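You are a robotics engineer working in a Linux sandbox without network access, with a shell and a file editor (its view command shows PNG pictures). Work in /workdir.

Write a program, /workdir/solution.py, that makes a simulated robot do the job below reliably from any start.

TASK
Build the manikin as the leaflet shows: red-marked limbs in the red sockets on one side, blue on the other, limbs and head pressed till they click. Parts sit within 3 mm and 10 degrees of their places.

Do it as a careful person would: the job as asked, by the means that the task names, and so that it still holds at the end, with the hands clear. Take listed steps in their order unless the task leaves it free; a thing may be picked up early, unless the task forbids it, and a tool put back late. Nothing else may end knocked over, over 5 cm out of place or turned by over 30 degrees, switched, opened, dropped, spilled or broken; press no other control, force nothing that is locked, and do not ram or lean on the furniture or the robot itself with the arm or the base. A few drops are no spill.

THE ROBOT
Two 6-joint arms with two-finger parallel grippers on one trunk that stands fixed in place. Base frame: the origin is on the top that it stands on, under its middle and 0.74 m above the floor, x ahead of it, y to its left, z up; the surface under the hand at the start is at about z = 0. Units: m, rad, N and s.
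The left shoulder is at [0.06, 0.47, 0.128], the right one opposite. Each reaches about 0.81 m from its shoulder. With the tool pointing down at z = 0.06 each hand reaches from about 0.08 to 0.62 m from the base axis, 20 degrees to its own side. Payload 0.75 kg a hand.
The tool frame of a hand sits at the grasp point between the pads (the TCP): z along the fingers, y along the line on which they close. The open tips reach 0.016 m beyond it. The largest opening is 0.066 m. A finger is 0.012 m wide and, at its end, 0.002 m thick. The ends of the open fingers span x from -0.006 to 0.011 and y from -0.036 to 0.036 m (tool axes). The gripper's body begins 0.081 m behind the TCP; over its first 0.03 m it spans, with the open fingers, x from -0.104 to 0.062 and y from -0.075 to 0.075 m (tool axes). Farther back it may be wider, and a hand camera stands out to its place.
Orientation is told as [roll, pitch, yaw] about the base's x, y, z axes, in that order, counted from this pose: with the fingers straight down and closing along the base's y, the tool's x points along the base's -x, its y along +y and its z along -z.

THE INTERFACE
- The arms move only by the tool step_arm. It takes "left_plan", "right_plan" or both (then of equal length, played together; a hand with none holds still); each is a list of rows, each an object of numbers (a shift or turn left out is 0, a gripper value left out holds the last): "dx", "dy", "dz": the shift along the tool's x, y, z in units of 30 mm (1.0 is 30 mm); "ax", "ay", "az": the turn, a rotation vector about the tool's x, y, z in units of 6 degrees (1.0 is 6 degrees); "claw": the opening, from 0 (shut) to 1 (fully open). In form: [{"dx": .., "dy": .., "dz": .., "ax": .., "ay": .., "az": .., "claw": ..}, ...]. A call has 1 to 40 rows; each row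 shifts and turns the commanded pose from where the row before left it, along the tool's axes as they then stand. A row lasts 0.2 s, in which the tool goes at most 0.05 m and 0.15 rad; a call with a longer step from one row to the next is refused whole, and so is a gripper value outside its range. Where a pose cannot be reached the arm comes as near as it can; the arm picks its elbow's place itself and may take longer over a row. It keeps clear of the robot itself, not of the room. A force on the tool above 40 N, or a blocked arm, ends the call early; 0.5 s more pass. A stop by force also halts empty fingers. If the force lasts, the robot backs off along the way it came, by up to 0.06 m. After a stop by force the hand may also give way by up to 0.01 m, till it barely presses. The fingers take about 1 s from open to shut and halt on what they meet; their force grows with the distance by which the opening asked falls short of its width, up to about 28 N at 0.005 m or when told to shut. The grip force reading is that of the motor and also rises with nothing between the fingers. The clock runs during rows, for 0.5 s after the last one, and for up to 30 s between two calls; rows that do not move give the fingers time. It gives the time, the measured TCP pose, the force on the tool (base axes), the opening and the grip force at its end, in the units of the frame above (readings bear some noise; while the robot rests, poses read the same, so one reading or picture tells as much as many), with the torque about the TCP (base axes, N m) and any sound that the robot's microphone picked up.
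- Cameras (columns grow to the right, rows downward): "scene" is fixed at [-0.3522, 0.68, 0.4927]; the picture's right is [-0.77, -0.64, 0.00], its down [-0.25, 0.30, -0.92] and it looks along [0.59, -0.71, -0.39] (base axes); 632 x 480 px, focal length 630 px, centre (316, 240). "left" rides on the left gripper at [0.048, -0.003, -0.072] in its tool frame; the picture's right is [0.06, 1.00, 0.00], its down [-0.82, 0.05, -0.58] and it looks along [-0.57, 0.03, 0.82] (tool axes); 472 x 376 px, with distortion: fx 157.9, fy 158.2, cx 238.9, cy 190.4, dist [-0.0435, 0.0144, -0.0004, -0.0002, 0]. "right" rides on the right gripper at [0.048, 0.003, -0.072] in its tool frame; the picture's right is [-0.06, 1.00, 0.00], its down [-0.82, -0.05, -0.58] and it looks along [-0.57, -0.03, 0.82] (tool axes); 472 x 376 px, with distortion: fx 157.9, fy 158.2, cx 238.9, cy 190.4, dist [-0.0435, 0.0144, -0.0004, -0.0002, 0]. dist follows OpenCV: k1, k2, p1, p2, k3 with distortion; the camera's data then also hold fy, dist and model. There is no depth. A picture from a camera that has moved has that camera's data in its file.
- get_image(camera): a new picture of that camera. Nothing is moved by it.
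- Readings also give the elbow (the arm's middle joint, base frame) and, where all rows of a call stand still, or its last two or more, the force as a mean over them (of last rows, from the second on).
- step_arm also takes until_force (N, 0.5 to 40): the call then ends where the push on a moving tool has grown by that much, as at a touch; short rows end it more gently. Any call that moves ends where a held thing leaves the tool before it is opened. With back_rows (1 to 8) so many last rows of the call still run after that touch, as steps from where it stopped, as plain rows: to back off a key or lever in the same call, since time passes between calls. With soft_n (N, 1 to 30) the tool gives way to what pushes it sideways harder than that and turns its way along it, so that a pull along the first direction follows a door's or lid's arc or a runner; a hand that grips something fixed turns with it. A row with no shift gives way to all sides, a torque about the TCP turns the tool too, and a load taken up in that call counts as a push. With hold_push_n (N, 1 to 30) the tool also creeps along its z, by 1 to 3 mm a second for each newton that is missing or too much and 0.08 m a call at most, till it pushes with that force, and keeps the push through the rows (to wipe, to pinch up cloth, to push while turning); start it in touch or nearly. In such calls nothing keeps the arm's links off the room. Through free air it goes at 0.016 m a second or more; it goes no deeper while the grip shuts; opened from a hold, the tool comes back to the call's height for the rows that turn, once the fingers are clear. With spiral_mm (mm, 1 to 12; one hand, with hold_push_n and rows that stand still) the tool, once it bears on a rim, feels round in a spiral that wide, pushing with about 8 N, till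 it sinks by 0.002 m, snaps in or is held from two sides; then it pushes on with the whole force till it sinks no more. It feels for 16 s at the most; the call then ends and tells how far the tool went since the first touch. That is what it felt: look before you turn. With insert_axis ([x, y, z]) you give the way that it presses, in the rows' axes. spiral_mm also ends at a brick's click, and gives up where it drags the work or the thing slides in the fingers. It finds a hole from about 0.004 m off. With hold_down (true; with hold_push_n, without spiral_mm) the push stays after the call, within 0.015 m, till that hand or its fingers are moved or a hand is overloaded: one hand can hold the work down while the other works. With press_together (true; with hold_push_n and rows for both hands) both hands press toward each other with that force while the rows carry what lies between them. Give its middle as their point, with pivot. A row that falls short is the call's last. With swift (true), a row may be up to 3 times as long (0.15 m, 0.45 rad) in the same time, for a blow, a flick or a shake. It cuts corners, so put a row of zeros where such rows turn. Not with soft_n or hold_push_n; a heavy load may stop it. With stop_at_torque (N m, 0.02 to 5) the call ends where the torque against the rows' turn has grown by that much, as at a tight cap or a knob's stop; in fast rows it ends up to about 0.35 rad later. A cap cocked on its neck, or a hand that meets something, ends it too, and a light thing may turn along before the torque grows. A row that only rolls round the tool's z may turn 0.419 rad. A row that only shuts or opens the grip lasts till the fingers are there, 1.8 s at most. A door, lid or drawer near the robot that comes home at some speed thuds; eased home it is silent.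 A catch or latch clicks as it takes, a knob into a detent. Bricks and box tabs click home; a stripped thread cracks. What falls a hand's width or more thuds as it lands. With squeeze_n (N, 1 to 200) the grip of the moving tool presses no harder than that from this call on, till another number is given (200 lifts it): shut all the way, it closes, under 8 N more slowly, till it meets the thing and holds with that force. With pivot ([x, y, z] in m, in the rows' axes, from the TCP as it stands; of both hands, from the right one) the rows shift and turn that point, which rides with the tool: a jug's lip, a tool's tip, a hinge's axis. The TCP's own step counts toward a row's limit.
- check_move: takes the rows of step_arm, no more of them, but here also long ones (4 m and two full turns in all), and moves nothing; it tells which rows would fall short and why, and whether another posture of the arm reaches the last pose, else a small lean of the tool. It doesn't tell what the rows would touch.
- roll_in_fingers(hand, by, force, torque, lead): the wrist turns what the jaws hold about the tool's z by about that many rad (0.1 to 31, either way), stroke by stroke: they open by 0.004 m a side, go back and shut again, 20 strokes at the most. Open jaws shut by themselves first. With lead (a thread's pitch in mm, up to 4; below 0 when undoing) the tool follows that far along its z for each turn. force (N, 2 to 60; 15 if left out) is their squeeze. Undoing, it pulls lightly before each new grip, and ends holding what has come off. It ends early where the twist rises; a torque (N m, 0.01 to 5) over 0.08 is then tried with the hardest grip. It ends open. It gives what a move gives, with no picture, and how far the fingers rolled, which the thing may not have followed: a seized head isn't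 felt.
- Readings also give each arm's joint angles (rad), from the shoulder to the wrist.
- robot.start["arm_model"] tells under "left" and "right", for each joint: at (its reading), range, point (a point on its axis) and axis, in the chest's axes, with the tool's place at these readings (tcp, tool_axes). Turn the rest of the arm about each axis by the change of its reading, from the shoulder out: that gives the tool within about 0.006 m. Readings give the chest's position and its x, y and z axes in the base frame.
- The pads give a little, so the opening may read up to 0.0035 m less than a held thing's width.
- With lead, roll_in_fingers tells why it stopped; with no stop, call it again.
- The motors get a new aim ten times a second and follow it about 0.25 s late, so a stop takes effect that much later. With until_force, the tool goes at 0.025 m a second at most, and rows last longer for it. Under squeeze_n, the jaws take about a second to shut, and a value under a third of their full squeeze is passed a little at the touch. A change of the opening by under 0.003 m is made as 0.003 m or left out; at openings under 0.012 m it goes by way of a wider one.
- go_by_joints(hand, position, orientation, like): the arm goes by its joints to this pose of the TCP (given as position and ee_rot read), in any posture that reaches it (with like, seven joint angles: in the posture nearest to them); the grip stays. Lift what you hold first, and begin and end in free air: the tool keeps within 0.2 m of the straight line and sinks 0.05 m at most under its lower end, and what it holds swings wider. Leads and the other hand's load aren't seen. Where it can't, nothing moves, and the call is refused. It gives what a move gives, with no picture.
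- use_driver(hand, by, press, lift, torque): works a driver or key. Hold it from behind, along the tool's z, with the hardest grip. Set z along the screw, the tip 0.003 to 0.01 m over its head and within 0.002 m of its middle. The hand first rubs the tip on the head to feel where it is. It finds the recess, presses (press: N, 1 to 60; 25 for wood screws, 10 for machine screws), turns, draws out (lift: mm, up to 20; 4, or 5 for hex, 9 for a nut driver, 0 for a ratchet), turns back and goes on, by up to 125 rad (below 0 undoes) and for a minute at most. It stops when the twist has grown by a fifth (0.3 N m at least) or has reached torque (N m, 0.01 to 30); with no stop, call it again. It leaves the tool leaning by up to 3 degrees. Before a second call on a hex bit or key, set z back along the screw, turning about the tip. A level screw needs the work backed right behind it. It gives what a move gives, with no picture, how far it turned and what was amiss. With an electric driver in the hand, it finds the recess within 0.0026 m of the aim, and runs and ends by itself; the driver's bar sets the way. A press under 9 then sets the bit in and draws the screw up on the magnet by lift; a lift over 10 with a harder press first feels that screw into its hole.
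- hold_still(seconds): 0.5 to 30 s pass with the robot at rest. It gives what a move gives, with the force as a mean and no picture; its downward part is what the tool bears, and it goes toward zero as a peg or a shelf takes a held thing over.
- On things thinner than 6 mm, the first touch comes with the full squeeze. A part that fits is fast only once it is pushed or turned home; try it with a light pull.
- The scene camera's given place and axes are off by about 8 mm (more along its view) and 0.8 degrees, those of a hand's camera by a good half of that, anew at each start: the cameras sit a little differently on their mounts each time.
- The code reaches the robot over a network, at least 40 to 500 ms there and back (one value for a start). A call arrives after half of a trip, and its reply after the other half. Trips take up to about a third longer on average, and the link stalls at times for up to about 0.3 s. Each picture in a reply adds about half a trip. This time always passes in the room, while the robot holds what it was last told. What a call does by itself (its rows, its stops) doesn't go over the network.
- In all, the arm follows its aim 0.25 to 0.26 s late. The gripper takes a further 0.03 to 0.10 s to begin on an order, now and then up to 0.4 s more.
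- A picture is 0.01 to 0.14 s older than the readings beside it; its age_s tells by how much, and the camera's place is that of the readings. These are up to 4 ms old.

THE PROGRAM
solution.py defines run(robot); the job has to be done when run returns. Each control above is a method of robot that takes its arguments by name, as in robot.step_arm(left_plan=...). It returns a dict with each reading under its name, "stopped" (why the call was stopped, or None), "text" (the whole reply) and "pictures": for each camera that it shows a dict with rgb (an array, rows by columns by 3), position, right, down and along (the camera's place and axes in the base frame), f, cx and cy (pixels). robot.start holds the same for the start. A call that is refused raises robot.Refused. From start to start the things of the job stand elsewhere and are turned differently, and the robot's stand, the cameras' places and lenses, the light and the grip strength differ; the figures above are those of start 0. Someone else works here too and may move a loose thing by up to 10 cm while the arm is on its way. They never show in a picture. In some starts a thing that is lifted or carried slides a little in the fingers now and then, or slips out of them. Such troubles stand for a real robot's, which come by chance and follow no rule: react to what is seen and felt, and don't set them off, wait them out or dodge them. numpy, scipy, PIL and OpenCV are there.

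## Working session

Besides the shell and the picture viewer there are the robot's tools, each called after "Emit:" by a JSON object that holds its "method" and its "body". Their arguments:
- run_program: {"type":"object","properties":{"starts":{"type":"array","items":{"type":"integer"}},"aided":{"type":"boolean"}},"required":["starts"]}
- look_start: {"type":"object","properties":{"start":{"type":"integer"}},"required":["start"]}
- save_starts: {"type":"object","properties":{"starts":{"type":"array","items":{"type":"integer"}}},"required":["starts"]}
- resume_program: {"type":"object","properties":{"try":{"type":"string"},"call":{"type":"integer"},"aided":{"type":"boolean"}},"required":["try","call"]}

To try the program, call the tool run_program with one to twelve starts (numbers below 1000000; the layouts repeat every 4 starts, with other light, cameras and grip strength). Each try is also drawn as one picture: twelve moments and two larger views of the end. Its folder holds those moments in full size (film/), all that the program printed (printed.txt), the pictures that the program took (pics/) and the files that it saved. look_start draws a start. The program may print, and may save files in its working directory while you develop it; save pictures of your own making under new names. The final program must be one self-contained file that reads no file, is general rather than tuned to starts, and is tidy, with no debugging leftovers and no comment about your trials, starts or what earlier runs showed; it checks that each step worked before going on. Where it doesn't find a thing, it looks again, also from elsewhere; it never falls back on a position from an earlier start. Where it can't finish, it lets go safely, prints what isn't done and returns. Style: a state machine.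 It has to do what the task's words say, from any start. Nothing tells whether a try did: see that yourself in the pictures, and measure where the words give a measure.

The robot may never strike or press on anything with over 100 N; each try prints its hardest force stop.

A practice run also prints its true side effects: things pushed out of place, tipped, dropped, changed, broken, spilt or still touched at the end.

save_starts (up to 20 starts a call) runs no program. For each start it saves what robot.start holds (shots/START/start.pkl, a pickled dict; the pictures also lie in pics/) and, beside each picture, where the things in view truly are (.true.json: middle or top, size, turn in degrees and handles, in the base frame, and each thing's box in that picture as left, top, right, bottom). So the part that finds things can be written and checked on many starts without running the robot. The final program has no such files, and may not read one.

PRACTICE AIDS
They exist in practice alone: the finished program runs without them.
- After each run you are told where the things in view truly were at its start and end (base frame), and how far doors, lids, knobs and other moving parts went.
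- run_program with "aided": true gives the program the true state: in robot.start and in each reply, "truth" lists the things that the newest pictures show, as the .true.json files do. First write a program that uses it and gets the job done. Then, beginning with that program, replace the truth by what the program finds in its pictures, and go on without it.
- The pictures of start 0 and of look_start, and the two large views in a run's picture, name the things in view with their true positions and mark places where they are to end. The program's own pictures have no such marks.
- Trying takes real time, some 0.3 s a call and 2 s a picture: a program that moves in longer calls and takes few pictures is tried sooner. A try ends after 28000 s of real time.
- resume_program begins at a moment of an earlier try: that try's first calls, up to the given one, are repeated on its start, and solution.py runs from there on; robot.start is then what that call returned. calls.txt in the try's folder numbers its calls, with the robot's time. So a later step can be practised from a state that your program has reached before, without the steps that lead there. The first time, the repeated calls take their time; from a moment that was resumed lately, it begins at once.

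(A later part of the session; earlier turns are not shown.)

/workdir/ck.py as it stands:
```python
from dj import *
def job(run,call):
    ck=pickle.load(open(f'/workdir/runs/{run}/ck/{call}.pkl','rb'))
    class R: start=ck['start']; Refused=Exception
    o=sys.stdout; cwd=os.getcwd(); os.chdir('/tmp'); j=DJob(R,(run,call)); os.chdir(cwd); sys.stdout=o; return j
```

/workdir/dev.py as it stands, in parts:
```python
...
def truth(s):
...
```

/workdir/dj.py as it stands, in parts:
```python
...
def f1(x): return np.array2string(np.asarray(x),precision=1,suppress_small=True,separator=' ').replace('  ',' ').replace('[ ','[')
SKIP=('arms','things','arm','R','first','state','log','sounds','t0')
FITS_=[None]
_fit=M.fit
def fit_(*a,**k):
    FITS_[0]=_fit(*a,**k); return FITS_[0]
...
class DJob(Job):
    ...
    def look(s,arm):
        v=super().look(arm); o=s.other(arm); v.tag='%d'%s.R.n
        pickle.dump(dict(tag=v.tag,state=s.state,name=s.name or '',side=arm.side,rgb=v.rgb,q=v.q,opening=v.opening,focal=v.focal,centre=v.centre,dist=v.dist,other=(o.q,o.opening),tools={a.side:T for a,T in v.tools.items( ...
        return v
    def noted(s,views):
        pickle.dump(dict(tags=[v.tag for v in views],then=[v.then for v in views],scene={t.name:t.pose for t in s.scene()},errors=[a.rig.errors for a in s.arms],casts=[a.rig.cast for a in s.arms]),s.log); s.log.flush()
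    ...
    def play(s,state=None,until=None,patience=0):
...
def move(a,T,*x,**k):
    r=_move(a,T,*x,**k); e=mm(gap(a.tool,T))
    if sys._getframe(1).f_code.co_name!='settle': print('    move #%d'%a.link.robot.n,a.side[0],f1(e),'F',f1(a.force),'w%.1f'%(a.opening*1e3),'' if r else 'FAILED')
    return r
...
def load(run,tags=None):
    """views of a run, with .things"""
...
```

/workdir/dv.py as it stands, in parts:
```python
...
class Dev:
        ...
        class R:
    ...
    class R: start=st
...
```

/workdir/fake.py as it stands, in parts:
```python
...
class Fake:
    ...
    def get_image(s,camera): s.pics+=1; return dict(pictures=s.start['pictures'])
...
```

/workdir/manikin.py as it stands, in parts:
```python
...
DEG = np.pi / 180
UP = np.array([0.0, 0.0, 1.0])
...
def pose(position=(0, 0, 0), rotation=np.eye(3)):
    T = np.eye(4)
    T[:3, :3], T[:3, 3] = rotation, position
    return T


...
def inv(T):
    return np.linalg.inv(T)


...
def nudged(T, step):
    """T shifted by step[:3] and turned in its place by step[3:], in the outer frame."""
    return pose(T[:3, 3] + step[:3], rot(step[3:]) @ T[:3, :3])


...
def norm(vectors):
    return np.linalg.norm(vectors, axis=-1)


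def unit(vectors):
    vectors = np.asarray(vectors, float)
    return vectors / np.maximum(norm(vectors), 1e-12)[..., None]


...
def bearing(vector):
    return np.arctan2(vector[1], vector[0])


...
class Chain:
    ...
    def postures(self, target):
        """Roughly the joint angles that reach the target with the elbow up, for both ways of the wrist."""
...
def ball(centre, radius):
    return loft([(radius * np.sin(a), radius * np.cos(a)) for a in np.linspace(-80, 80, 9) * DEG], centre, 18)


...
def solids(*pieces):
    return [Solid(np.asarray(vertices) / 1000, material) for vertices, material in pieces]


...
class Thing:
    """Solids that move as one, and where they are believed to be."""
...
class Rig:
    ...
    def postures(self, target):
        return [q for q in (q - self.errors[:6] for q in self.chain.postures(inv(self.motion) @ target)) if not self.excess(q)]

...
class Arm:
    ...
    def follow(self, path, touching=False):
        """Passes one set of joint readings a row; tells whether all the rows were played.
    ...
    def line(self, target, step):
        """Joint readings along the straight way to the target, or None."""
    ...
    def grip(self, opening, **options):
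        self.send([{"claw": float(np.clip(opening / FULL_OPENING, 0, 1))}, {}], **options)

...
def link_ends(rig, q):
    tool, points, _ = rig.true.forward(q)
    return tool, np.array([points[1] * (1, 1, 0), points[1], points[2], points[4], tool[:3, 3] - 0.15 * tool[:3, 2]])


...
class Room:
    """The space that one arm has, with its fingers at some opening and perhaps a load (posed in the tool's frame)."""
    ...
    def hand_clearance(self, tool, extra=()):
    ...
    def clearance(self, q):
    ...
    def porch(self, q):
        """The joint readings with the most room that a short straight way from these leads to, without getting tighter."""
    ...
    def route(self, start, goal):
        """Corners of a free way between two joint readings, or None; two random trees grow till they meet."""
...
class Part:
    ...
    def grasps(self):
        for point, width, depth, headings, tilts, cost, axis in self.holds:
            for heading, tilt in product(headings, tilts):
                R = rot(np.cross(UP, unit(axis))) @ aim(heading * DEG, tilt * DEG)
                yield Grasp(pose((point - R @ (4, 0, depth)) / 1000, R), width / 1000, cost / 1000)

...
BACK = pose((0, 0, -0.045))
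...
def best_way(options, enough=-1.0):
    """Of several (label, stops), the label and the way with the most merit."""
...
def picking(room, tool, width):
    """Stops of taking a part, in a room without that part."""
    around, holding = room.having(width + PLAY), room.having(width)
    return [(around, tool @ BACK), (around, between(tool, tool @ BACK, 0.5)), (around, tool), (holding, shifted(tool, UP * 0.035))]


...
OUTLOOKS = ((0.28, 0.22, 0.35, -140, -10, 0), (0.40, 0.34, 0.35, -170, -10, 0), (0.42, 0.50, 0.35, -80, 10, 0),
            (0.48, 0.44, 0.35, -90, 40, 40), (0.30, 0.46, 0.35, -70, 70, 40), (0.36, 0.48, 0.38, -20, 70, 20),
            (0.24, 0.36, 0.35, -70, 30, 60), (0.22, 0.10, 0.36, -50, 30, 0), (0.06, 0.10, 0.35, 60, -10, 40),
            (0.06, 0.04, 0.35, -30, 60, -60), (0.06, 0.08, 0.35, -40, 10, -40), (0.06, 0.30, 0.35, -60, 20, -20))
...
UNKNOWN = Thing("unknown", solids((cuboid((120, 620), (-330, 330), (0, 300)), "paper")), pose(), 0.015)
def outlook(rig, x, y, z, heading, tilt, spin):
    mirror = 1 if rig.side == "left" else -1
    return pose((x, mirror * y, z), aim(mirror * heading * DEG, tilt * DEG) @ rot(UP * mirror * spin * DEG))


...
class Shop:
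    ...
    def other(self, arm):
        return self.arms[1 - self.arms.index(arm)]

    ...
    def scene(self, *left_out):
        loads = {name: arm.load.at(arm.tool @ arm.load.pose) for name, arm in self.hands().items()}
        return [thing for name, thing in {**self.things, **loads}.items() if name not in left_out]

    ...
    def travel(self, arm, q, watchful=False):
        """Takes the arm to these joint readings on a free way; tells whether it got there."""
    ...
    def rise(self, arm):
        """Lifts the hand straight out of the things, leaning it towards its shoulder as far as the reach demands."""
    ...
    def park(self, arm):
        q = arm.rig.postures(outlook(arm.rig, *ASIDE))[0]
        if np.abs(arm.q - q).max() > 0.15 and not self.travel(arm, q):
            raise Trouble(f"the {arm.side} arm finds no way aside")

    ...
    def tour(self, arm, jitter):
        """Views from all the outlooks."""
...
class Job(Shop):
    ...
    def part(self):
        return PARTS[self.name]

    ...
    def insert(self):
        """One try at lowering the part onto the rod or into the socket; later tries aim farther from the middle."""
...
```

```bash
cd /workdir && grep -n -B14 -A14 "TROUBLE" runs/025_start13/out.txt | cut -c1-220; grep -n -B8 -A4 "TROUBLE" runs/022_start4/out.txt | cut -c1-220; sed -n 225,236p runs/025_start13/calls.txt | cut -c1-300
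```

```text
120-    move #219 l [1.7 3.3 -5.2 0.8 0.4 0.7] F [1.1 1.9 -3.9] w57.3 
121-   fit pelvis 220 0.41/60 [-0.4 -0.4 0.6 -0.5 -0.1 -0.1] vs truth [-1.1 -1.6 0.8] yaw -1 tilt 0.6/0
122-    move #221 l [-1.3 -4.7 8.2 -0.7 0. -0.3] F [-1.3 6.3 4.2] w57.3 
123-   fit pelvis 220,222 0.38/157 [-0.3 0.6 0.3 0.3 -0. -0.5] vs truth [-1.4 -1.1 1.1] yaw -1 tilt 0.3/0
124-    settle 4 [-0.6 0.9 -1.5 0.1 0.1 -0.2]
125-#226 take pelvis t396 real367 w57.3 
126-      #227 t397 l {'squeeze_n': 200} F [1.8, -0.1, -0.3] w 0.0377
127-    move #228 l [-0.5 -1.5 1.6 -0.2 -0.2 -0.2] F [-0.1 1.4 -7.7] w37.7 
128-      #229 t402 l {'squeeze_n': 200} F [1.0, 0.4, -7.4] w 0.0377
129-    move #230 l [0.5 -0.6 0.6 -0.1 -0.2 0. ] F [-0.1 -0.6 -6.6] w37.7 
130-   rising pelvis 0.20
131-   fit pelvis 231 0.34/83 [-1.6 1.4 -1.6 1.7 0.1 3.3] vs truth [-1.6 -0.1 -0.1] yaw 2 tilt 1.2/1
132-#231 carry pelvis t404 real374 w37.7 
133-      #234 t408 l  F [-1.9, 0.8, -0.5] w 0.0 stopped in row 6 (left hand): the held thing left the tool*
134:TROUBLE #234 carry pelvis the pelvis has slipped out of the fingers
135-  truth {'name': 'manikin pelvis', 'centre': [0.191, -0.03, 0.016], 'size': [0.064, 0.04, 0.032], 'yaw': -66.0, 'tilt': 0, 'foot_top_z': [0.0, 0.032]}
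136-Trouble: the pelvis has slipped out of the fingers
137-#237 survey pelvis t408 real380 w0.0 
138-   found leaflet vs truth [0.4 2.2 0.2] yaw 1 tilt 0.0/0
139-   found stand vs truth [-0.7 -0.2 0.4] yaw 1 tilt 0.0/0
140-   found red holder vs truth [-3.  1.2 0.9] yaw -0 tilt 0.0/0
141-   found blue holder vs truth [1.2 0.4 0.2] yaw 0 tilt 0.0/0
142-   found chest vs truth [-2.5 -1.6 0.4] yaw 0 tilt 0.0/0
143-   found pelvis vs truth [-1. -0.3 0.4] yaw -1 tilt 0.0/0
144-   found waist vs truth [-1.1 -2.  0.3] yaw 104 tilt 0.0/0
145-   found head vs truth [0.3 -2.1 0.4] yaw 116 tilt 0.0/0
146-   found neck vs truth [0.1 -0.5 -0.1] yaw 103 tilt 0.0/0
147-#313 choose pelvis t548 real472 w65.9 
148-#313 reach pelvis t548 real472 w65.9 left h0 t54 m8.6 q[1.4 0.3 2.2 0.6 -0.4 -0.5]
197-    move #334 l [-1.5 0.4 1.1 -0.6 -0.2 -0.5] F [-1.7 -1.9 4.1] w60.5 
198-   fit chest 333,335 0.37/393 [-0.1 0.3 -0.4 0.7 0.3 0. ] vs truth [1.2 0.9 -0.5] yaw 0 tilt 1.4/0
199-    settle 4 [0.6 2. -0.3 0. -0.1 0.1]
200-#339 take chest t542 real456 w60.5 
201-      #340 t544 l {'squeeze_n': 200} F [0.7, -1.2, 1.9] w 0.0409
202-    move #341 l [-0.6 2.2 -3.7 0.6 0.1 -0. ] F [0.7 0.9 -7.5] w40.9 
203-      #342 t547 l {'squeeze_n': 200} F [0.6, 0.3, -6.4] w 0.0409
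204-      #343 t549 l  F [1.6, 1.1, -0.5] w 0.0 stopped in row 6 (left hand): the held thing left the tool*
205:TROUBLE #343 take chest the chest has slipped out of the fingers
206-  truth {'name': 'manikin chest', 'centre': [0.042, 0.228, 0.029], 'size': [0.086, 0.043, 0.058], 'yaw': -60.0, 'tilt': 0, 'foot_top_z': [0.0, 0.058]}
207-Trouble: the chest has slipped out of the fingers
208-#346 survey chest t549 real462 w0.0 
209-   found leaflet vs truth [1.2 -1.6 0.2] yaw -0 tilt 0.0/0
225 394.6 s step_arm
226 395.8 s step_arm
227 397.3 s step_arm
228 400.4 s step_arm
229 401.5 s step_arm
230 403.6 s step_arm
231 403.8 s get_image
232 405.1 s get_image
233 405.4 s get_image
234 407.9 s step_arm
235 408.1 s get_image
236 408.3 s get_image
```

```bash
cd /workdir && export OMP_NUM_THREADS=1 && cat > t1.py <<'E'
from ck import *
j=job('025_start3',727); arm=j.arm; arm.opening=.037
o=j.other(arm); o.q=o.rig.postures(outlook(o.rig,*ASIDE))[0]
room=j.room(arm); print(arm.rig.limits.T)
def parts(q):
    tool, ends = link_ends(room.rig, q)
    balls = [np.linspace(a, b, n) for a, b, n in zip(ends, ends[1:], (3, 7, 9, 3))]
    r=[norm(balls[3][:, None] - balls[i]).min() - LINK_RADII[i] - LINK_RADII[3] for i in (0, 1)]+[norm((ends[3] - ends[1])[:2]) - 0.08]
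    for centres, radius in zip(balls[1:], LINK_RADII[1:]):
        d = room.tree.query(centres)[0]; r.append(min(d.min() - radius - 0.008, centres[:, 2].min() - radius - 0.008))
    r+=[room.hand_clearance(tool),room.hand_clearance(tool, list(zip(balls[:2], LINK_RADII)))]
    return np.array(r)*1000
for q in j.way.postures: print(q,parts(q),link_ends(room.rig,q)[1][3])
q=j.way.postures[0]; b=room.porch(q); print(b,parts(b),mm(gap(arm.rig.tool(b),arm.rig.tool(q))))
print(arm.q,parts(arm.q))
t=time.time(); c=room.route(room.porch(arm.q),b); print(c,time.time()-t)
E
python t1.py
```

```text
[[-2.99 -1.76  0.45 -2.99 -1.77 -2.99]
 [ 2.99  1.16  3.05  2.99  2.14  2.99]]
[-0.14 -0.11  2.82 -1.48 -1.38  0.42] [ 39.15  47.64  70.63  60.09 112.87  95.38  -0.04  -0.04] [0.21 0.49 0.16]
[ 0.   -0.08  2.81 -1.35 -1.33  0.4 ] [ 42.42  50.49  74.68  60.09 109.37  73.92  -0.28  -0.28] [0.21 0.46 0.16]
[ 0.13 -0.04  2.79 -1.22 -1.28  0.37] [48.75 56.01 81.71 60.09 99.78 52.7  -0.13 -0.13] [0.22 0.44 0.15]
[ 0.13 -0.23  2.76 -1.29 -1.22  0.59] [57.76 63.91 81.7  60.09 96.13 48.52 -0.75 -0.75] [0.22 0.44 0.19]
[-0.13 -0.24  2.85 -1.49 -1.38  0.52] [ 29.36  39.14  56.54  60.09 126.97  92.13   8.13   8.13] [-13.81  -3.24  14.1    0.    -0.     0.  ]
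[ 1.64  0.5   0.78 -0.92  1.83  1.37] [446.94 191.31 401.74  60.09  90.03  90.15  40.    40.  ]
None 1.4060235023498535
```

```bash
cd /workdir && grep -h -E " reach " runs/02[25]_start*/out.txt | sed 's/^#[0-9]* reach //; s/ t[0-9]* real[0-9]* w[0-9.]*//' | sort | awk '{print}' | cut -c1-70 | grep -E "arm|leg" | uniq
```

```text
TROUBLE #729 reach red arm the left arm finds no free way
TROUBLE #804 reach red arm the left arm finds no free way
TROUBLE #808 reach red arm the left arm finds no free way
TROUBLE #881 reach red arm the left arm finds no free way
blue arm right h175 t20 m5.1 q[0.8 -0.3 2.2 0.2 1. -0.7]
blue arm right h175 t20 m5.1 q[0.8 -0.5 2.3 0.2 1. -0.3]
blue arm right h175 t20 m5.1 q[0.8 -0.7 2.4 0.1 1.1 -0.5]
blue arm right h175 t20 m5.1 q[0.8 -0.7 2.4 0.1 1.1 -0.6]
blue arm right h175 t30 m4.7 q[0.9 -0.3 2.2 0.1 0.7 0. ]
blue arm right h175 t30 m4.8 q[0.9 -0.3 2.2 0.1 0.7 0. ]
blue arm right h175 t30 m5.1 q[0.7 -0.4 2.3 0.4 0.9 -0.9]
blue arm right h175 t30 m5.1 q[0.7 -0.4 2.3 0.5 0.9 -1. ]
blue arm right h175 t40 m3.8 q[0.9 -0.4 2.4 0.1 0.5 -0. ]
blue leg left h105 t55 m9.8 q[1.4 0.5 1.4 -1.1 0.9 1.8]
blue leg left h86 t58 m9.8 q[1.6 0.7 1.2 -1.1 1.3 2. ]
blue leg right h76 t59 m9.8 q[1.6 0.4 1.8 -0.8 1.7 2.2]
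blue leg right h76 t59 m9.9 q[1.4 0.5 1.4 -0.7 1.8 2.1]
blue leg right h76 t59 m9.9 q[1.4 0.5 1.5 -0.7 1.8 2.1]
red arm left h-10 t80 m4.0 q[-0.5 0.  2.6 1.2 1.5 -2.7]
red arm left h-10 t80 m4.1 q[-0.5 0.  2.6 1.2 1.5 -2.7]
red arm left h-15 t80 m3.9 q[-0.4 0.1 2.5 1.1 1.6 -2.7]
red arm left h-15 t80 m3.9 q[-0.5 0.1 2.5 1.1 1.6 -2.7]
red arm left h-15 t80 m4.0 q[-0.4 0.1 2.5 1.1 1.6 -2.7]
red arm left h-20 t80 m3.8 q[-0.1 -0.1 2.8 -1.5 -1.4 0.4]
red arm left h-20 t80 m3.9 q[-0.1 -0.1 2.8 -1.5 -1.4 0.4]
red arm left h-20 t80 m3.9 q[-0.2 -0.1 2.8 -1.5 -1.4 0.4]
red arm left h-5 t80 m4.8 q[-0.4 0.1 2.6 1.2 1.6 -2.7]
red arm left h0 t80 m5.5 q[-0.2 0.1 2.5 1.  1.7 -2.6]
red arm left h0 t80 m5.6 q[-0.2 0.1 2.5 1.  1.7 -2.6]
red arm left h0 t80 m5.6 q[-0.4 0.  2.7 1.2 1.6 -2.7]
red leg left h-50 t52 m6.0 q[0.5 0.2 1.9 0.7 1.6 -2.3]
red leg left h-50 t52 m6.1 q[0.5 0.2 1.9 0.7 1.6 -2.3]
red leg left h-50 t52 m6.1 q[0.5 0.2 1.9 0.7 1.6 -2.4]
red leg left h-50 t60 m4.8 q[0.1 0.3 1.9 0.9 1.5 -2.3]
red leg left h-50 t60 m4.8 q[0.2 0.1 2.1 1.2 1.3 -2.2]
red leg left h-50 t60 m4.9 q[0.1 0.3 1.9 0.9 1.5 -2.3]
red leg left h-50 t60 m4.9 q[0.3 0.3 1.9 0.9 1.6 -2.3]
red leg left h-50 t60 m4.9 q[0.3 0.3 1.9 0.9 1.6 -2.4]
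red leg left h50 t52 m2.0 q[1.3 -0.1 2.3 -1.1 1.  2. ]
red leg right h170 t68 m9.7 q[0.9 0.8 1.  1.4 1. -1.7]
```

```bash
cd /workdir && export OMP_NUM_THREADS=1
cat > dropx.py <<'E'
from dj import *
class Drop(DJob):
    def __init__(s,robot):
        super().__init__(robot); s.rng=np.random.default_rng(int(abs(robot.start['left_position'][0]*1e5))%9973)
        k=s.rng.integers(2); a=[['red leg','blue arm'],['blue leg','red arm']]
        s.todo=a[k]+['S']+a[1-k]+['S']+list(s.rng.permutation(['head','neck','chest','pelvis','waist']))+['S']; s.gone=[]
    def choose(s):
        if not s.todo: return None
        n=str(s.todo.pop(0))
        if n=='S': return s.pictures
        s.name=n; s.tried=[]; where=s.things[n].pose; best=0
        for grasp,(arm,room) in product(s.part.grasps(),[(a,Room(a.rig,s.scene(n))) for a in s.arms]):
            G=grasp.tool
            if n=='red arm' and abs(bearing(-G[:3,0]+G[:3,2]))>11*DEG: continue
            turn,way=best_way([(t,picking(room,where@t@grasp.tool,grasp.width)) for t in s.part.turns],best+grasp.cost)
            if way.postures is not None and way.merit-grasp.cost>best: best,s.arm,s.grasp,s.way=way.merit-grasp.cost,arm,grasp._replace(tool=turn@grasp.tool),way
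        return s.reach if best else s.choose
    def watch(s): pass
    def carry(s):
        arm=s.arm; high=s.name.endswith('arm') and s.rng.random()<.4
        d=unit((s.things['stand'].pose-arm.tool)[:3,3]*(1,1,0)); r=s.rng
        if high:
            T=s.things['stand'].pose@pose((.033 if 'blue' in s.name else -.033,0,.275))@inv(arm.load.pose); q=arm.rig.postures(T)
            if q: s.park(s.other(arm)); s.travel(arm,q[0])
        else:
            T=nudged(arm.tool,np.r_[d*r.uniform(0,.04)+UP*r.uniform(-.005,.03),r.normal(size=3)*.12]); p=arm.line(T,.01)
            if p and min(s.room(arm).clearance(q) for q in p[1:])>0: arm.follow(p)
        print('DROP',s.name,'from',f1(1000*(arm.tool@arm.load.pose)[:3,3]))
        arm.load=None; s.things[s.name].pose=pose(-UP); s.gone.append(s.name); arm.grip(.066); arm.move(arm.tool@BACK); s.rise(arm); s.park(arm)
        s.R.get_image(camera='scene'); s.look(arm); t=s.R.truth.get(s.name); print('LIES',t)
        if t: s.things['x'+s.name]=Thing('x',solids((ball(np.array(t['centre'])*1000,15),'wood')))
        return s.choose
    def save(s,state):
        k=s.things; s.things={n:t for n,t in k.items() if n[0]!='x'}; super().save(state); s.things=k
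    def pictures(s):
        for a in s.arms: s.park(a)
        s.things['unknown']=UNKNOWN
        v=[v for a in s.arms for v in s.tour(a,np.zeros((len(OUTLOOKS),6)))]; del s.things['unknown']
        s.R.get_image(camera='scene'); s.noted(v); print('SURVEY',v[0].tag,v[-1].tag,s.gone)
        return s.choose
    def recover(s,e):
        print('TROUBLE',e)
        for a in s.arms:
            a.load=None
            try: s.rise(a); s.park(a)
            except Trouble: pass
        return s.choose if s.calibrated else None
E
cat > solution.py <<'E'
import sys; sys.path.insert(0,'/workdir')
from dropx import *
def run(robot): Drop(robot).play()
E
```

```text
(no output)
```

Emit:
{"method": "run_program", "body": {"starts": [0,1,2,3,4,5,6,7], "aided": true}}

```text
start 0: the program ran to its end; ended at 921 s after 486 calls; force stops 0; side effects: none; picture: runs/026_start0/film.png
truly, at the start (base frame, m): manikin stand middle [0.22, 0.08, 0.149], turned -89.0 degrees; manikin pelvis middle [0.131, -0.045, 0.016], turned -117.0 degrees; manikin waist ball middle [0.079, 0.071, 0.009], turned -81.0 degrees; manikin chest middle [0.04, 0.226, 0.029], turned -58.0 degrees; manikin neck middle [0.156, -0.145, 0.008], turned -112.0 degrees; straight manikin leg middle [0.27, 0.218, 0.084], turned -85.0 degrees; bent manikin leg middle [0.244, -0.094, 0.084], turned -91.0 degrees; raised manikin arm middle [0.261, 0.333, 0.15], turned -85.0 degrees; hanging manikin arm middle [0.235, -0.216, 0.07], turned -91.0 degrees; manikin head middle [0.047, -0.185, 0.02], turned -123.0 degrees; leaflet middle [0.485, 0.155, 0.133], turned -88.0 degrees; limb holder middle [0.242, -0.151, 0.053], turned -91.0 degrees; limb holder middle [0.268, 0.263, 0.053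], turned -85.0 degrees
truly, at the end (base frame, m): manikin stand middle [0.22, 0.08, 0.149], turned -89.0 degrees; manikin pelvis middle [0.16, -0.059, 0.019], turned -141.0 degrees; manikin waist ball middle [0.06, 0.073, 0.009], turned -74.0 degrees; manikin chest middle [-0.041, 0.104, 0.019], turned -77.0 degrees; manikin neck middle [0.149, -0.158, 0.011], turned 54.0 degrees; straight manikin leg middle [0.317, 0.223, 0.022], turned 105.0 degrees; bent manikin leg middle [0.274, 0.022, 0.014], turned -68.0 degrees; raised manikin arm middle [0.302, 0.271, 0.018], turned -31.0 degrees; hanging manikin arm middle [0.195, -0.333, 0.007], turned -8.0 degrees; manikin head middle [0.053, -0.181, 0.02], turned -110.0 degrees; limb holder middle [0.267, 0.263, 0.053], turned -85.0 degrees; ink pad middle [0.065, -0.72, 0.147], turned -90.0 degrees; leaflet middle [0.485, 0.154, 0.133], turned -88.0 degrees

start 1: the program ran to its end; ended at 812 s after 435 calls; force stops 2, the hardest at 47 N; side effects: mk holder blue tipped; picture: runs/026_start1/film.png
truly, at the start (base frame, m): manikin stand middle [0.299, 0.053, 0.149], turned -72.0 degrees; manikin pelvis middle [0.15, 0.027, 0.016], turned -83.0 degrees; manikin chest middle [0.039, 0.165, 0.029], turned -53.0 degrees; manikin neck middle [0.131, -0.047, 0.008], turned -103.0 degrees; straight manikin leg middle [0.332, 0.247, 0.084], turned -69.0 degrees; bent manikin leg middle [0.338, -0.088, 0.084], turned -121.0 degrees; raised manikin arm middle [0.293, 0.356, 0.15], turned -69.0 degrees; hanging manikin arm middle [0.267, -0.188, 0.07], turned -121.0 degrees; manikin head middle [0.048, -0.128, 0.02], turned -117.0 degrees; limb holder middle [0.306, -0.135, 0.053],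 turned -121.0 degrees; leaflet middle [0.532, 0.031, 0.133], turned -88.0 degrees; limb holder middle [0.318, 0.29, 0.053], turned -69.0 degrees
truly, at the end (base frame, m): manikin stand middle [0.299, 0.053, 0.149], turned -72.0 degrees; manikin pelvis middle [0.083, 0.017, 0.016], turned -117.0 degrees; manikin waist ball middle [0.07, 0.064, 0.009], turned -104.0 degrees; manikin chest middle [0.051, 0.161, 0.029], turned -46.0 degrees; manikin neck middle [0.116, -0.026, 0.008], turned -150.0 degrees; straight manikin leg middle [0.408, 0.303, 0.011], turned 31.0 degrees; bent manikin leg middle [0.209, 0.078, 0.014], turned 168.0 degrees; raised manikin arm middle [0.307, 0.265, 0.021], turned 13.0 degrees; hanging manikin arm middle [0.425, 0.038, 0.011], turned -149.0 degrees; manikin head middle [0.135, -0.296, 0.02], turned -173.0 degrees; limb holder middle [0.318, 0.29, 0.053], turned -69.0 degrees

start 2: the program ran to its end; ended at 873 s after 487 calls; force stops 0; side effects: none; picture: runs/026_start2/film.png
truly, at the start (base frame, m): manikin stand middle [0.24, -0.018, 0.149], turned -97.0 degrees; manikin pelvis middle [0.111, -0.026, 0.016], turned -107.0 degrees; manikin waist ball middle [0.105, 0.062, 0.009], turned -103.0 degrees; manikin chest middle [0.016, 0.186, 0.029], turned -102.0 degrees; manikin neck middle [0.025, -0.164, 0.008], turned -94.0 degrees; straight manikin leg middle [0.206, 0.203, 0.084], turned -107.0 degrees; bent manikin leg middle [0.232, -0.179, 0.084], turned -103.0 degrees; raised manikin arm middle [0.242, 0.313, 0.15], turned -107.0 degrees; hanging manikin arm middle [0.197, -0.297, 0.07], turned -103.0 degrees; manikin head middle [0.032, -0.23, 0.02], turned -91.0 degrees; limb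 holder middle [0.222, 0.245, 0.053], turned -107.0 degrees; limb holder middle [0.218, -0.235, 0.053], turned -103.0 degrees; leaflet middle [0.443, 0.067, 0.133], turned -92.0 degrees
truly, at the end (base frame, m): manikin stand middle [0.24, -0.018, 0.149], turned -97.0 degrees; manikin pelvis middle [0.149, -0.037, 0.016], turned -71.0 degrees; manikin waist ball middle [0.134, 0.08, 0.009], turned -105.0 degrees; manikin chest middle [-0.004, 0.09, 0.029], turned 77.0 degrees; manikin neck middle [-0.014, -0.213, 0.008], turned 19.0 degrees; straight manikin leg middle [0.251, 0.105, 0.013], turned -115.0 degrees; bent manikin leg middle [0.147, -0.133, 0.014], turned -1.0 degrees; raised manikin arm middle [0.311, 0.09, 0.008], turned 169.0 degrees; hanging manikin arm middle [0.228, -0.473, 0.011], turned 175.0 degrees; manikin head middle [0.048, -0.195, 0.016], turned -22.0 degrees; limb holder middle [0.222, 0.245, 0.053], turned -107.0 degrees; limb holder middle [0.217, -0.236, 0.053], turned -105.0 degrees

start 3: the program ran to its end; ended at 903 s after 478 calls; force stops 0; side effects: none; picture: runs/026_start3/film.png
truly, at the start (base frame, m): manikin stand middle [0.282, 0.024, 0.149], turned -93.0 degrees; manikin pelvis middle [0.166, -0.008, 0.016], turned -77.0 degrees; manikin waist ball middle [0.108, 0.078, 0.009], turned -115.0 degrees; manikin chest middle [0.154, 0.269, 0.029], turned -79.0 degrees; manikin neck middle [0.164, -0.104, 0.008], turned -115.0 degrees; straight manikin leg middle [0.316, 0.171, 0.084], turned -56.0 degrees; bent manikin leg middle [0.287, -0.147, 0.084], turned -114.0 degrees; raised manikin arm middle [0.254, 0.268, 0.15], turned -56.0 degrees; hanging manikin arm middle [0.231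, -0.256, 0.07], turned -114.0 degrees; limb holder middle [0.262, -0.198, 0.053], turned -114.0 degrees; leaflet middle [0.509, 0.065, 0.133], turned -87.0 degrees; limb holder middle [0.293, 0.209, 0.053], turned -56.0 degrees
truly, at the end (base frame, m): manikin stand middle [0.282, 0.024, 0.149], turned -93.0 degrees; manikin pelvis middle [0.192, 0.007, 0.016], turned -80.0 degrees; manikin waist ball middle [0.128, 0.051, 0.009], turned -120.0 degrees; manikin chest middle [0.051, 0.265, 0.019], turned -168.0 degrees; manikin neck middle [0.231, -0.041, 0.01], turned 137.0 degrees; straight manikin leg middle [0.348, 0.231, 0.021], turned 62.0 degrees; bent manikin leg middle [0.321, -0.045, 0.014], turned -69.0 degrees; raised manikin arm middle [0.254, 0.268, 0.15], turned -56.0 degrees; hanging manikin arm middle [0.366, -0.015, 0.007], turned -53.0 degrees; manikin head middle [-0.029, -0.14, 0.016], turned -111.0 degrees; ink pad middle [0.065, -0.72, 0.147], turned -90.0 degrees; limb holder middle [0.293, 0.209, 0.053], turned -56.0 degrees; limb holder middle [0.262, -0.2, 0.053], turned -115.0 degrees

start 4: the program ran to its end; ended at 798 s after 464 calls; force stops 0; side effects: none; picture: runs/026_start4/film.png
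truly, at the start (base frame, m): manikin stand middle [0.22, 0.08, 0.149], turned -89.0 degrees; manikin pelvis middle [0.131, -0.045, 0.016], turned -117.0 degrees; manikin waist ball middle [0.079, 0.071, 0.009], turned -81.0 degrees; manikin chest middle [0.04, 0.226, 0.029], turned -58.0 degrees; manikin neck middle [0.156, -0.145, 0.008], turned -112.0 degrees; straight manikin leg middle [0.27, 0.218, 0.084], turned -85.0 degrees; bent manikin leg middle [0.244, -0.094, 0.084], turned -91.0 degrees; raised manikin arm middle [0.261, 0.333, 0.15], turned -85.0 degrees; hanging manikin arm middle [0.235, -0.216, 0.07], turned -91.0 degrees; manikin head middle [0.047, -0.185, 0.02], turned -123.0 degrees; leaflet middle [0.485, 0.155, 0.133], turned -88.0 degrees; limb holder middle [0.268, 0.263, 0.053], turned -85.0 degrees; limb holder middle [0.242, -0.151, 0.053], turned -91.0 degrees
truly, at the end (base frame, m): manikin stand middle [0.22, 0.08, 0.149], turned -89.0 degrees; manikin pelvis middle [0.131, -0.045, 0.016], turned -117.0 degrees; manikin waist ball middle [0.076, 0.092, 0.009], turned -82.0 degrees; manikin chest middle [0.006, 0.148, 0.019], turned 55.0 degrees; manikin neck middle [0.153, -0.154, 0.008], turned -92.0 degrees; straight manikin leg middle [0.325, 0.259, 0.021], turned 39.0 degrees; bent manikin leg middle [0.265, -0.109, 0.088], turned -96.0 degrees; raised manikin arm middle [0.253, 0.224, 0.021], turned -3.0 degrees; hanging manikin arm middle [0.247, -0.283, 0.007], turned -128.0 degrees; manikin head middle [0.085, -0.136, 0.016], turned -99.0 degrees; limb holder middle [0.268, 0.263, 0.053], turned -84.0 degrees; leaflet middle [0.485, 0.154, 0.133], turned -88.0 degrees

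start 5: the program ran to its end; ended at 895 s after 499 calls; force stops 0; side effects: none; picture: runs/026_start5/film.png
truly, at the start (base frame, m): manikin stand middle [0.299, 0.053, 0.149], turned -72.0 degrees; manikin pelvis middle [0.15, 0.027, 0.016], turned -83.0 degrees; manikin chest middle [0.039, 0.165, 0.029], turned -53.0 degrees; manikin neck middle [0.131, -0.047, 0.008], turned -103.0 degrees; straight manikin leg middle [0.332, 0.247, 0.084], turned -69.0 degrees; bent manikin leg middle [0.338, -0.088, 0.084], turned -121.0 degrees; raised manikin arm middle [0.293, 0.356, 0.15], turned -69.0 degrees; hanging manikin arm middle [0.267, -0.188, 0.07], turned -121.0 degrees; manikin head middle [0.048, -0.128, 0.02], turned -117.0 degrees; limb holder middle [0.306, -0.135, 0.053], turned -121.0 degrees; leaflet middle [0.532, 0.031, 0.133], turned -88.0 degrees; limb holder middle [0.318, 0.29, 0.053], turned -69.0 degrees
truly, at the end (base frame, m): manikin stand middle [0.299, 0.053, 0.149], turned -72.0 degrees; manikin pelvis middle [0.177, 0.03, 0.016], turned -149.0 degrees; manikin waist ball middle [0.084, 0.052, 0.009], turned -97.0 degrees; manikin chest middle [0.104, 0.25, 0.019], turned 57.0 degrees; manikin neck middle [0.158, -0.034, 0.008], turned -96.0 degrees; straight manikin leg middle [0.213, 0.23, 0.011], turned -163.0 degrees; bent manikin leg middle [0.255, -0.036, 0.014], turned 16.0 degrees; raised manikin arm middle [0.178, 0.376, 0.008], turned -78.0 degrees; hanging manikin arm middle [0.417, 0.0, 0.011], turned -158.0 degrees; manikin head middle [0.086, -0.138, 0.016], turned -140.0 degrees; limb holder middle [0.318, 0.29, 0.053], turned -69.0 degrees

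start 6: the program ran to its end; ended at 890 s after 475 calls; force stops 0; side effects: none; picture: runs/026_start6/film.png
truly, at the start (base frame, m): manikin stand middle [0.24, -0.018, 0.149], turned -97.0 degrees; manikin pelvis middle [0.111, -0.026, 0.016], turned -107.0 degrees; manikin waist ball middle [0.105, 0.062, 0.009], turned -103.0 degrees; manikin chest middle [0.016, 0.186, 0.029], turned -102.0 degrees; manikin neck middle [0.025, -0.164, 0.008], turned -94.0 degrees; straight manikin leg middle [0.206, 0.203, 0.084], turned -107.0 degrees; bent manikin leg middle [0.232, -0.179, 0.084], turned -103.0 degrees; raised manikin arm middle [0.242, 0.313, 0.15], turned -107.0 degrees; hanging manikin arm middle [0.197, -0.297, 0.07], turned -103.0 degrees; manikin head middle [0.032, -0.23, 0.02], turned -91.0 degrees; limb holder middle [0.222, 0.245, 0.053], turned -107.0 degrees; limb holder middle [0.218, -0.235, 0.053], turned -103.0 degrees; leaflet middle [0.443, 0.067, 0.133], turned -92.0 degrees
truly, at the end (base frame, m): manikin stand middle [0.24, -0.018, 0.149], turned -97.0 degrees; manikin pelvis middle [0.096, -0.036, 0.019], turned -102.0 degrees; manikin waist ball middle [0.135, 0.067, 0.009], turned -104.0 degrees; manikin chest middle [0.063, 0.205, 0.029], turned -104.0 degrees; manikin neck middle [0.089, -0.136, 0.008], turned -43.0 degrees; straight manikin leg middle [0.273, 0.133, 0.017], turned -96.0 degrees; bent manikin leg middle [0.256, -0.059, 0.029], turned -96.0 degrees; raised manikin arm middle [0.294, 0.122, 0.011], turned -78.0 degrees; hanging manikin arm middle [0.292, -0.14, 0.022], turned 173.0 degrees; manikin head middle [0.062, -0.231, 0.016], turned -107.0 degrees; limb holder middle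 [0.221, 0.245, 0.053], turned -107.0 degrees; limb holder middle [0.218, -0.233, 0.053], turned -105.0 degrees

start 7: the program ran to its end; ended at 909 s after 480 calls; force stops 0; side effects: none; picture: runs/026_start7/film.png
truly, at the start (base frame, m): manikin stand middle [0.282, 0.024, 0.149], turned -93.0 degrees; manikin pelvis middle [0.166, -0.008, 0.016], turned -77.0 degrees; manikin waist ball middle [0.108, 0.078, 0.009], turned -115.0 degrees; manikin chest middle [0.154, 0.269, 0.029], turned -79.0 degrees; manikin neck middle [0.164, -0.104, 0.008], turned -115.0 degrees; straight manikin leg middle [0.316, 0.171, 0.084], turned -56.0 degrees; bent manikin leg middle [0.287, -0.147, 0.084], turned -114.0 degrees; raised manikin arm middle [0.254, 0.268, 0.15], turned -56.0 degrees; hanging manikin arm middle [0.231, -0.256, 0.07], turned -114.0 degrees; manikin head middle [0.152, -0.272, 0.02], turned -74.0 degrees; leaflet middle [0.509, 0.065, 0.133], turned -87.0 degrees; limb holder middle [0.293, 0.209, 0.053], turned -56.0 degrees; limb holder middle [0.262, -0.198, 0.053], turned -114.0 degrees
truly, at the end (base frame, m):
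```

```bash
cd /workdir; for s in 0 1 2 3 4 5 6 7; do echo "== $s"; grep -h -E "TROUBLE|DROP|LIES|SURVEY|CRASH|Error" runs/026_start$s/out.txt | python -c "
import sys,re
o=''
for l in sys.stdin:
    l=l.strip()
    if l.startswith('DROP'): o=l[5:]
    elif l.startswith('LIES'):
        t=eval(l[5:]); print(' ',o,'->',t and (t['centre'],t['yaw'],t['tilt'],t.get('foot_top_z')))
    else: print(' ',l[:110])
"; done
```

```text
== 0
  red leg from [252.5 191.5 70.9] -> ([0.308, 0.228, 0.024], 100.0, 105, [-0.017, 0.065])
  blue arm from [240.1 -169.3 150.5] -> ([0.195, -0.333, 0.007], -8.0, 76, [-0.024, 0.037])
  SURVEY 121 191 ['red leg', 'blue arm']
  blue leg from [243.1 -85.1 59.4] -> ([0.274, 0.022, 0.014], -68.0, 94, [-0.014, 0.042])
  red arm from [219.9 112.8 274.5] -> ([0.302, 0.271, 0.018], -31.0, 98, [-0.016, 0.053])
  SURVEY 235 305 ['red leg', 'blue arm', 'blue leg', 'red arm']
  head from [53.2 -180.5  38.3] -> ([0.053, -0.181, 0.02], -110.0, 0, [0.0, 0.04])
  neck from [168.1 -122.3  46.3] -> ([0.149, -0.158, 0.011], 54.0, 121, [-0.002, 0.023])
  waist from [78. 66.6 34.3] -> ([0.06, 0.073, 0.009], -74.0, 0, [0.0, 0.018])
  pelvis from [148.4 -29.4 48.4] -> ([0.16, -0.059, 0.019], -141.0, 93, [-0.007, 0.045])
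  chest from [72.2 205.  50.3] -> ([-0.041, 0.104, 0.019], -77.0, 80, [-0.012, 0.051])
  SURVEY 414 484 ['red leg', 'blue arm', 'blue leg', 'red arm', 'head', 'neck', 'waist', 'pelvis', 'chest']
== 1
  red leg from [337.1 228.2 60.9] -> ([0.408, 0.303, 0.011], 31.0, 88, [-0.006, 0.028])
  blue arm from [307.4 20.3 283.4] -> ([0.425, 0.038, 0.011], -149.0, 103, [-0.023, 0.045])
  SURVEY 121 191 ['red leg', 'blue arm']
  TROUBLE the blue leg does not stand as it seemed to
  red arm from [300. 318.9 144. ] -> ([0.307, 0.265, 0.021], 13.0, 109, [-0.011, 0.052])
  SURVEY 225 296 ['red leg', 'blue arm', 'red arm']
  TROUBLE the right arm has met something
  TROUBLE the pelvis does not stand as it seemed to
  TROUBLE the left arm has met something
  head from [65.4 -122.1  55.6] -> ([0.135, -0.296, 0.02], -173.0, 162, [-0.005, 0.045])
  chest from [52.4 158.9 50.4] -> ([0.051, 0.161, 0.029], -46.0, 0, [0.0, 0.058])
  SURVEY 363 433 ['red leg', 'blue arm', 'red arm', 'head', 'chest']
== 2
  red leg from [203.5 185.2 76.2] -> ([0.251, 0.108, 0.011], -145.0, 88, [-0.006, 0.028])
  blue arm from [207.7 -270.6 138. ] -> ([0.228, -0.473, 0.011], 175.0, 103, [-0.023, 0.045])
  SURVEY 119 189 ['red leg', 'blue arm']
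  blue leg from [228.5 -189.4  81.5] -> ([0.147, -0.133, 0.014], -1.0, 94, [-0.014, 0.042])
  red arm from [235.2 253.3 139.6] -> ([0.311, 0.09, 0.008], 169.0, 90, [-0.004, 0.021])
  SURVEY 236 306 ['red leg', 'blue arm', 'blue leg', 'red arm']
  pelvis from [145.3 -22.9 50.4] -> ([0.149, -0.037, 0.016], -71.0, 0, [0.0, 0.032])
  neck from [18.9 -167.4  36.4] -> ([-0.014, -0.213, 0.008], 19.0, 180, [0.0, 0.015])
  chest from [13.4 179.7 49.6] -> ([-0.004, 0.09, 0.029], 77.0, 180, [0.0, 0.058])
  head from [42.4 -217.1  52.8] -> ([0.048, -0.195, 0.016], -22.0, 86, [-0.007, 0.039])
  waist from [110.4 60.4 40.4] -> ([0.134, 0.08, 0.009], -105.0, 0, [0.0, 0.018])
  SURVEY 415 485 ['red leg', 'blue arm', 'blue leg', 'red arm', 'pelvis', 'neck', 'chest', 'head', 'waist']
== 3
  blue leg from [289. -133.6  61.2] -> ([0.323, -0.042, 0.014], -72.0, 94, [-0.014, 0.042])
  SURVEY 101 171 ['blue leg']
  red leg from [314. 154.7 66.1] -> ([0.348, 0.231, 0.021], 62.0, 98, [-0.004, 0.045])
  blue arm from [273.7 -9.9 276.6] -> ([0.366, -0.015, 0.007], -53.0, 76, [-0.024, 0.037])
  SURVEY 218 288 ['blue leg', 'red leg', 'blue arm']
  pelvis from [190.4  4.4 39.8] -> ([0.192, 0.007, 0.016], -80.0, 0, [0.0, 0.032])
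  head from [155.8 -242.2  54.9] -> ([-0.029, -0.14, 0.016], -111.0, 86, [-0.008, 0.04])
  waist from [113.9 74.6 51.4] -> ([0.128, 0.051, 0.009], -120.0, 0, [0.0, 0.018])
  chest from [157. 241.8 43.7] -> ([0.051, 0.265, 0.019], -168.0, 80, [-0.012, 0.051])
  neck from [184.2 -82.2 42.6] -> ([0.231, -0.041, 0.01], 137.0, 90, [-0.003, 0.022])
  SURVEY 406 476 ['blue leg', 'red leg', 'blue arm', 'pelvis', 'head', 'waist', 'chest', 'neck']
== 4
  blue leg from [249.1 -100.7  56.1] -> ([0.264, -0.106, 0.088], -95.0, 15, [0.008, 0.169])
  red arm from [218.8 115. 277. ] -> ([0.253, 0.224, 0.021], -3.0, 109, [-0.011, 0.052])
  SURVEY 120 190 ['blue leg', 'red arm']
  red leg from [277.5 212.6 54.6] -> ([0.325, 0.259, 0.021], 39.0, 98, [-0.004, 0.045])
  blue arm from [243.6 -181.7 146.3] -> ([0.247, -0.283, 0.007], -128.0, 76, [-0.024, 0.037])
  SURVEY 234 304 ['blue leg', 'red arm', 'red leg', 'blue arm']
  head from [65.5 -159.3  56.8] -> ([0.085, -0.136, 0.016], -99.0, 86, [-0.002, 0.034])
  waist from [91.4 67.1 65.1] -> ([0.076, 0.092, 0.009], -82.0, 0, [0.0, 0.018])
  chest from [67.6 202.  44.8] -> ([0.006, 0.148, 0.019], 55.0, 80, [-0.012, 0.051])
  neck from [157. -146.4  30.8] -> ([0.153, -0.154, 0.008], -92.0, 0, [0.0, 0.015])
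  SURVEY 392 462 ['blue leg', 'red arm', 'red leg', 'blue arm', 'head', 'waist', 'chest', 'neck']
== 5
  blue leg from [360. -84.4 89.1] -> ([0.25, -0.034, 0.014], 20.0, 94, [-0.014, 0.042])
  red arm from [298.7 317.4 137.7] -> ([0.178, 0.376, 0.008], -78.0, 90, [-0.004, 0.021])
  SURVEY 122 192 ['blue leg', 'red arm']
  red leg from [351.7 265.1 88.4] -> ([0.213, 0.23, 0.011], -163.0, 88, [-0.006, 0.028])
  blue arm from [308.1 22.8 282.3] -> ([0.417, 0.0, 0.011], -158.0, 103, [-0.023, 0.045])
  SURVEY 238 308 ['blue leg', 'red arm', 'red leg', 'blue arm']
  waist from [99.8 58.7 51.6] -> ([0.084, 0.052, 0.009], -97.0, 0, [0.0, 0.018])
  head from [60.4 -125.  60.8] -> ([0.086, -0.138, 0.016], -140.0, 86, [-0.007, 0.039])
  neck from [156.2 -33.7 43.8] -> ([0.158, -0.034, 0.008], -96.0, 0, [0.0, 0.015])
  chest from [46.9 161.5 54.2] -> ([0.104, 0.25, 0.019], 57.0, 80, [-0.012, 0.051])
  pelvis from [163.6 30.1 49.7] -> ([0.177, 0.03, 0.016], -149.0, 0, [0.0, 0.032])
  SURVEY 427 497 ['blue leg', 'red arm', 'red leg', 'blue arm', 'waist', 'head', 'neck', 'chest', 'pelvis']
== 6
  red leg from [207.5 196.7 88. ] -> ([0.265, 0.122, 0.011], -84.0, 88, [-0.006, 0.028])
  blue arm from [238.1 -50. 277.5] -> ([0.288, -0.142, 0.022], 165.0, 121, [-0.032, 0.075])
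  SURVEY 119 189 ['red leg', 'blue arm']
  blue leg from [238.5 -175.4  65.9] -> ([0.256, -0.059, 0.029], -96.0, 82, [-0.007, 0.064])
  red arm from [245.7 17.4 272.8] -> ([0.294, 0.122, 0.011], -78.0, 114, [-0.042, 0.063])
  SURVEY 236 306 ['red leg', 'blue arm', 'blue leg', 'red arm']
  waist from [117.4 56.6 39.9] -> ([0.135, 0.067, 0.009], -104.0, 0, [0.0, 0.018])
  head from [40.5 -224.1  60.3] -> ([0.062, -0.231, 0.016], -107.0, 86, [-0.005, 0.037])
  TROUBLE the chest does not stand as it seemed to
  pelvis from [121.6 -25.5 53.8] -> ([0.096, -0.036, 0.019], -102.0, 93, [-0.007, 0.045])
  neck from [21.8 -162.  33.9] -> ([0.089, -0.136, 0.008], -43.0, 180, [0.0, 0.015])
  SURVEY 403 473 ['red leg', 'blue arm', 'blue leg', 'red arm', 'waist', 'head', 'pelvis', 'neck']
== 7
  red leg from [310.6 136.  75.5] -> ([0.221, 0.166, 0.011], 74.0, 88, [-0.006, 0.028])
  blue arm from [244. -238.1 146.9] -> ([0.178, -0.503, 0.007], -38.0, 76, [-0.024, 0.037])
  SURVEY 126 196 ['red leg', 'blue arm']
  blue leg from [271.6 -133.  78.3] -> ([0.386, -0.24, 0.009], 69.0, 82, [-0.02, 0.038])
  SURVEY 221 291 ['red leg', 'blue arm', 'blue leg']
  waist from [131.8 67.6 33.7] -> ([0.072, 0.046, 0.009], -59.0, 180, [0.0, 0.018])
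  chest from [157.4 258.  51.9] -> ([0.109, 0.269, 0.019], -130.0, 80, [-0.012, 0.051])
  head from [161.2 -241.6  45. ] -> ([0.163, -0.129, 0.015], -65.0, 86, [-0.009, 0.04])
  pelvis from [187.3 -6.7 36.9] -> ([0.189, -0.019, 0.016], -81.0, 0, [0.0, 0.032])
  neck from [182.6 -81.4 33.9] -> ([0.187, -0.077, 0.043], -118.0, 7, [0.034, 0.052])
  SURVEY 408 478 ['red leg', 'blue arm', 'blue leg', 'waist', 'chest', 'head', 'pelvis', 'neck']
```

```bash
cd /workdir && export OMP_NUM_THREADS=1 && ls runs/026_start0/pics | grep scene | tail -4; python - <<'E'
import cv2,glob,numpy as np
ims=[]
for s in (0,2,4,6):
    f=sorted(glob.glob(f'runs/026_start{s}/pics/*scene*.png'),key=lambda x:int(x.split('/')[-1].split('_')[0]))[-1]
    ims.append(cv2.imread(f))
cv2.imwrite('v/m.png',np.vstack([np.hstack(ims[:2]),np.hstack(ims[2:])]))
E
```

```text
454_scene.json
454_scene.png
532_scene.json
532_scene.png
```

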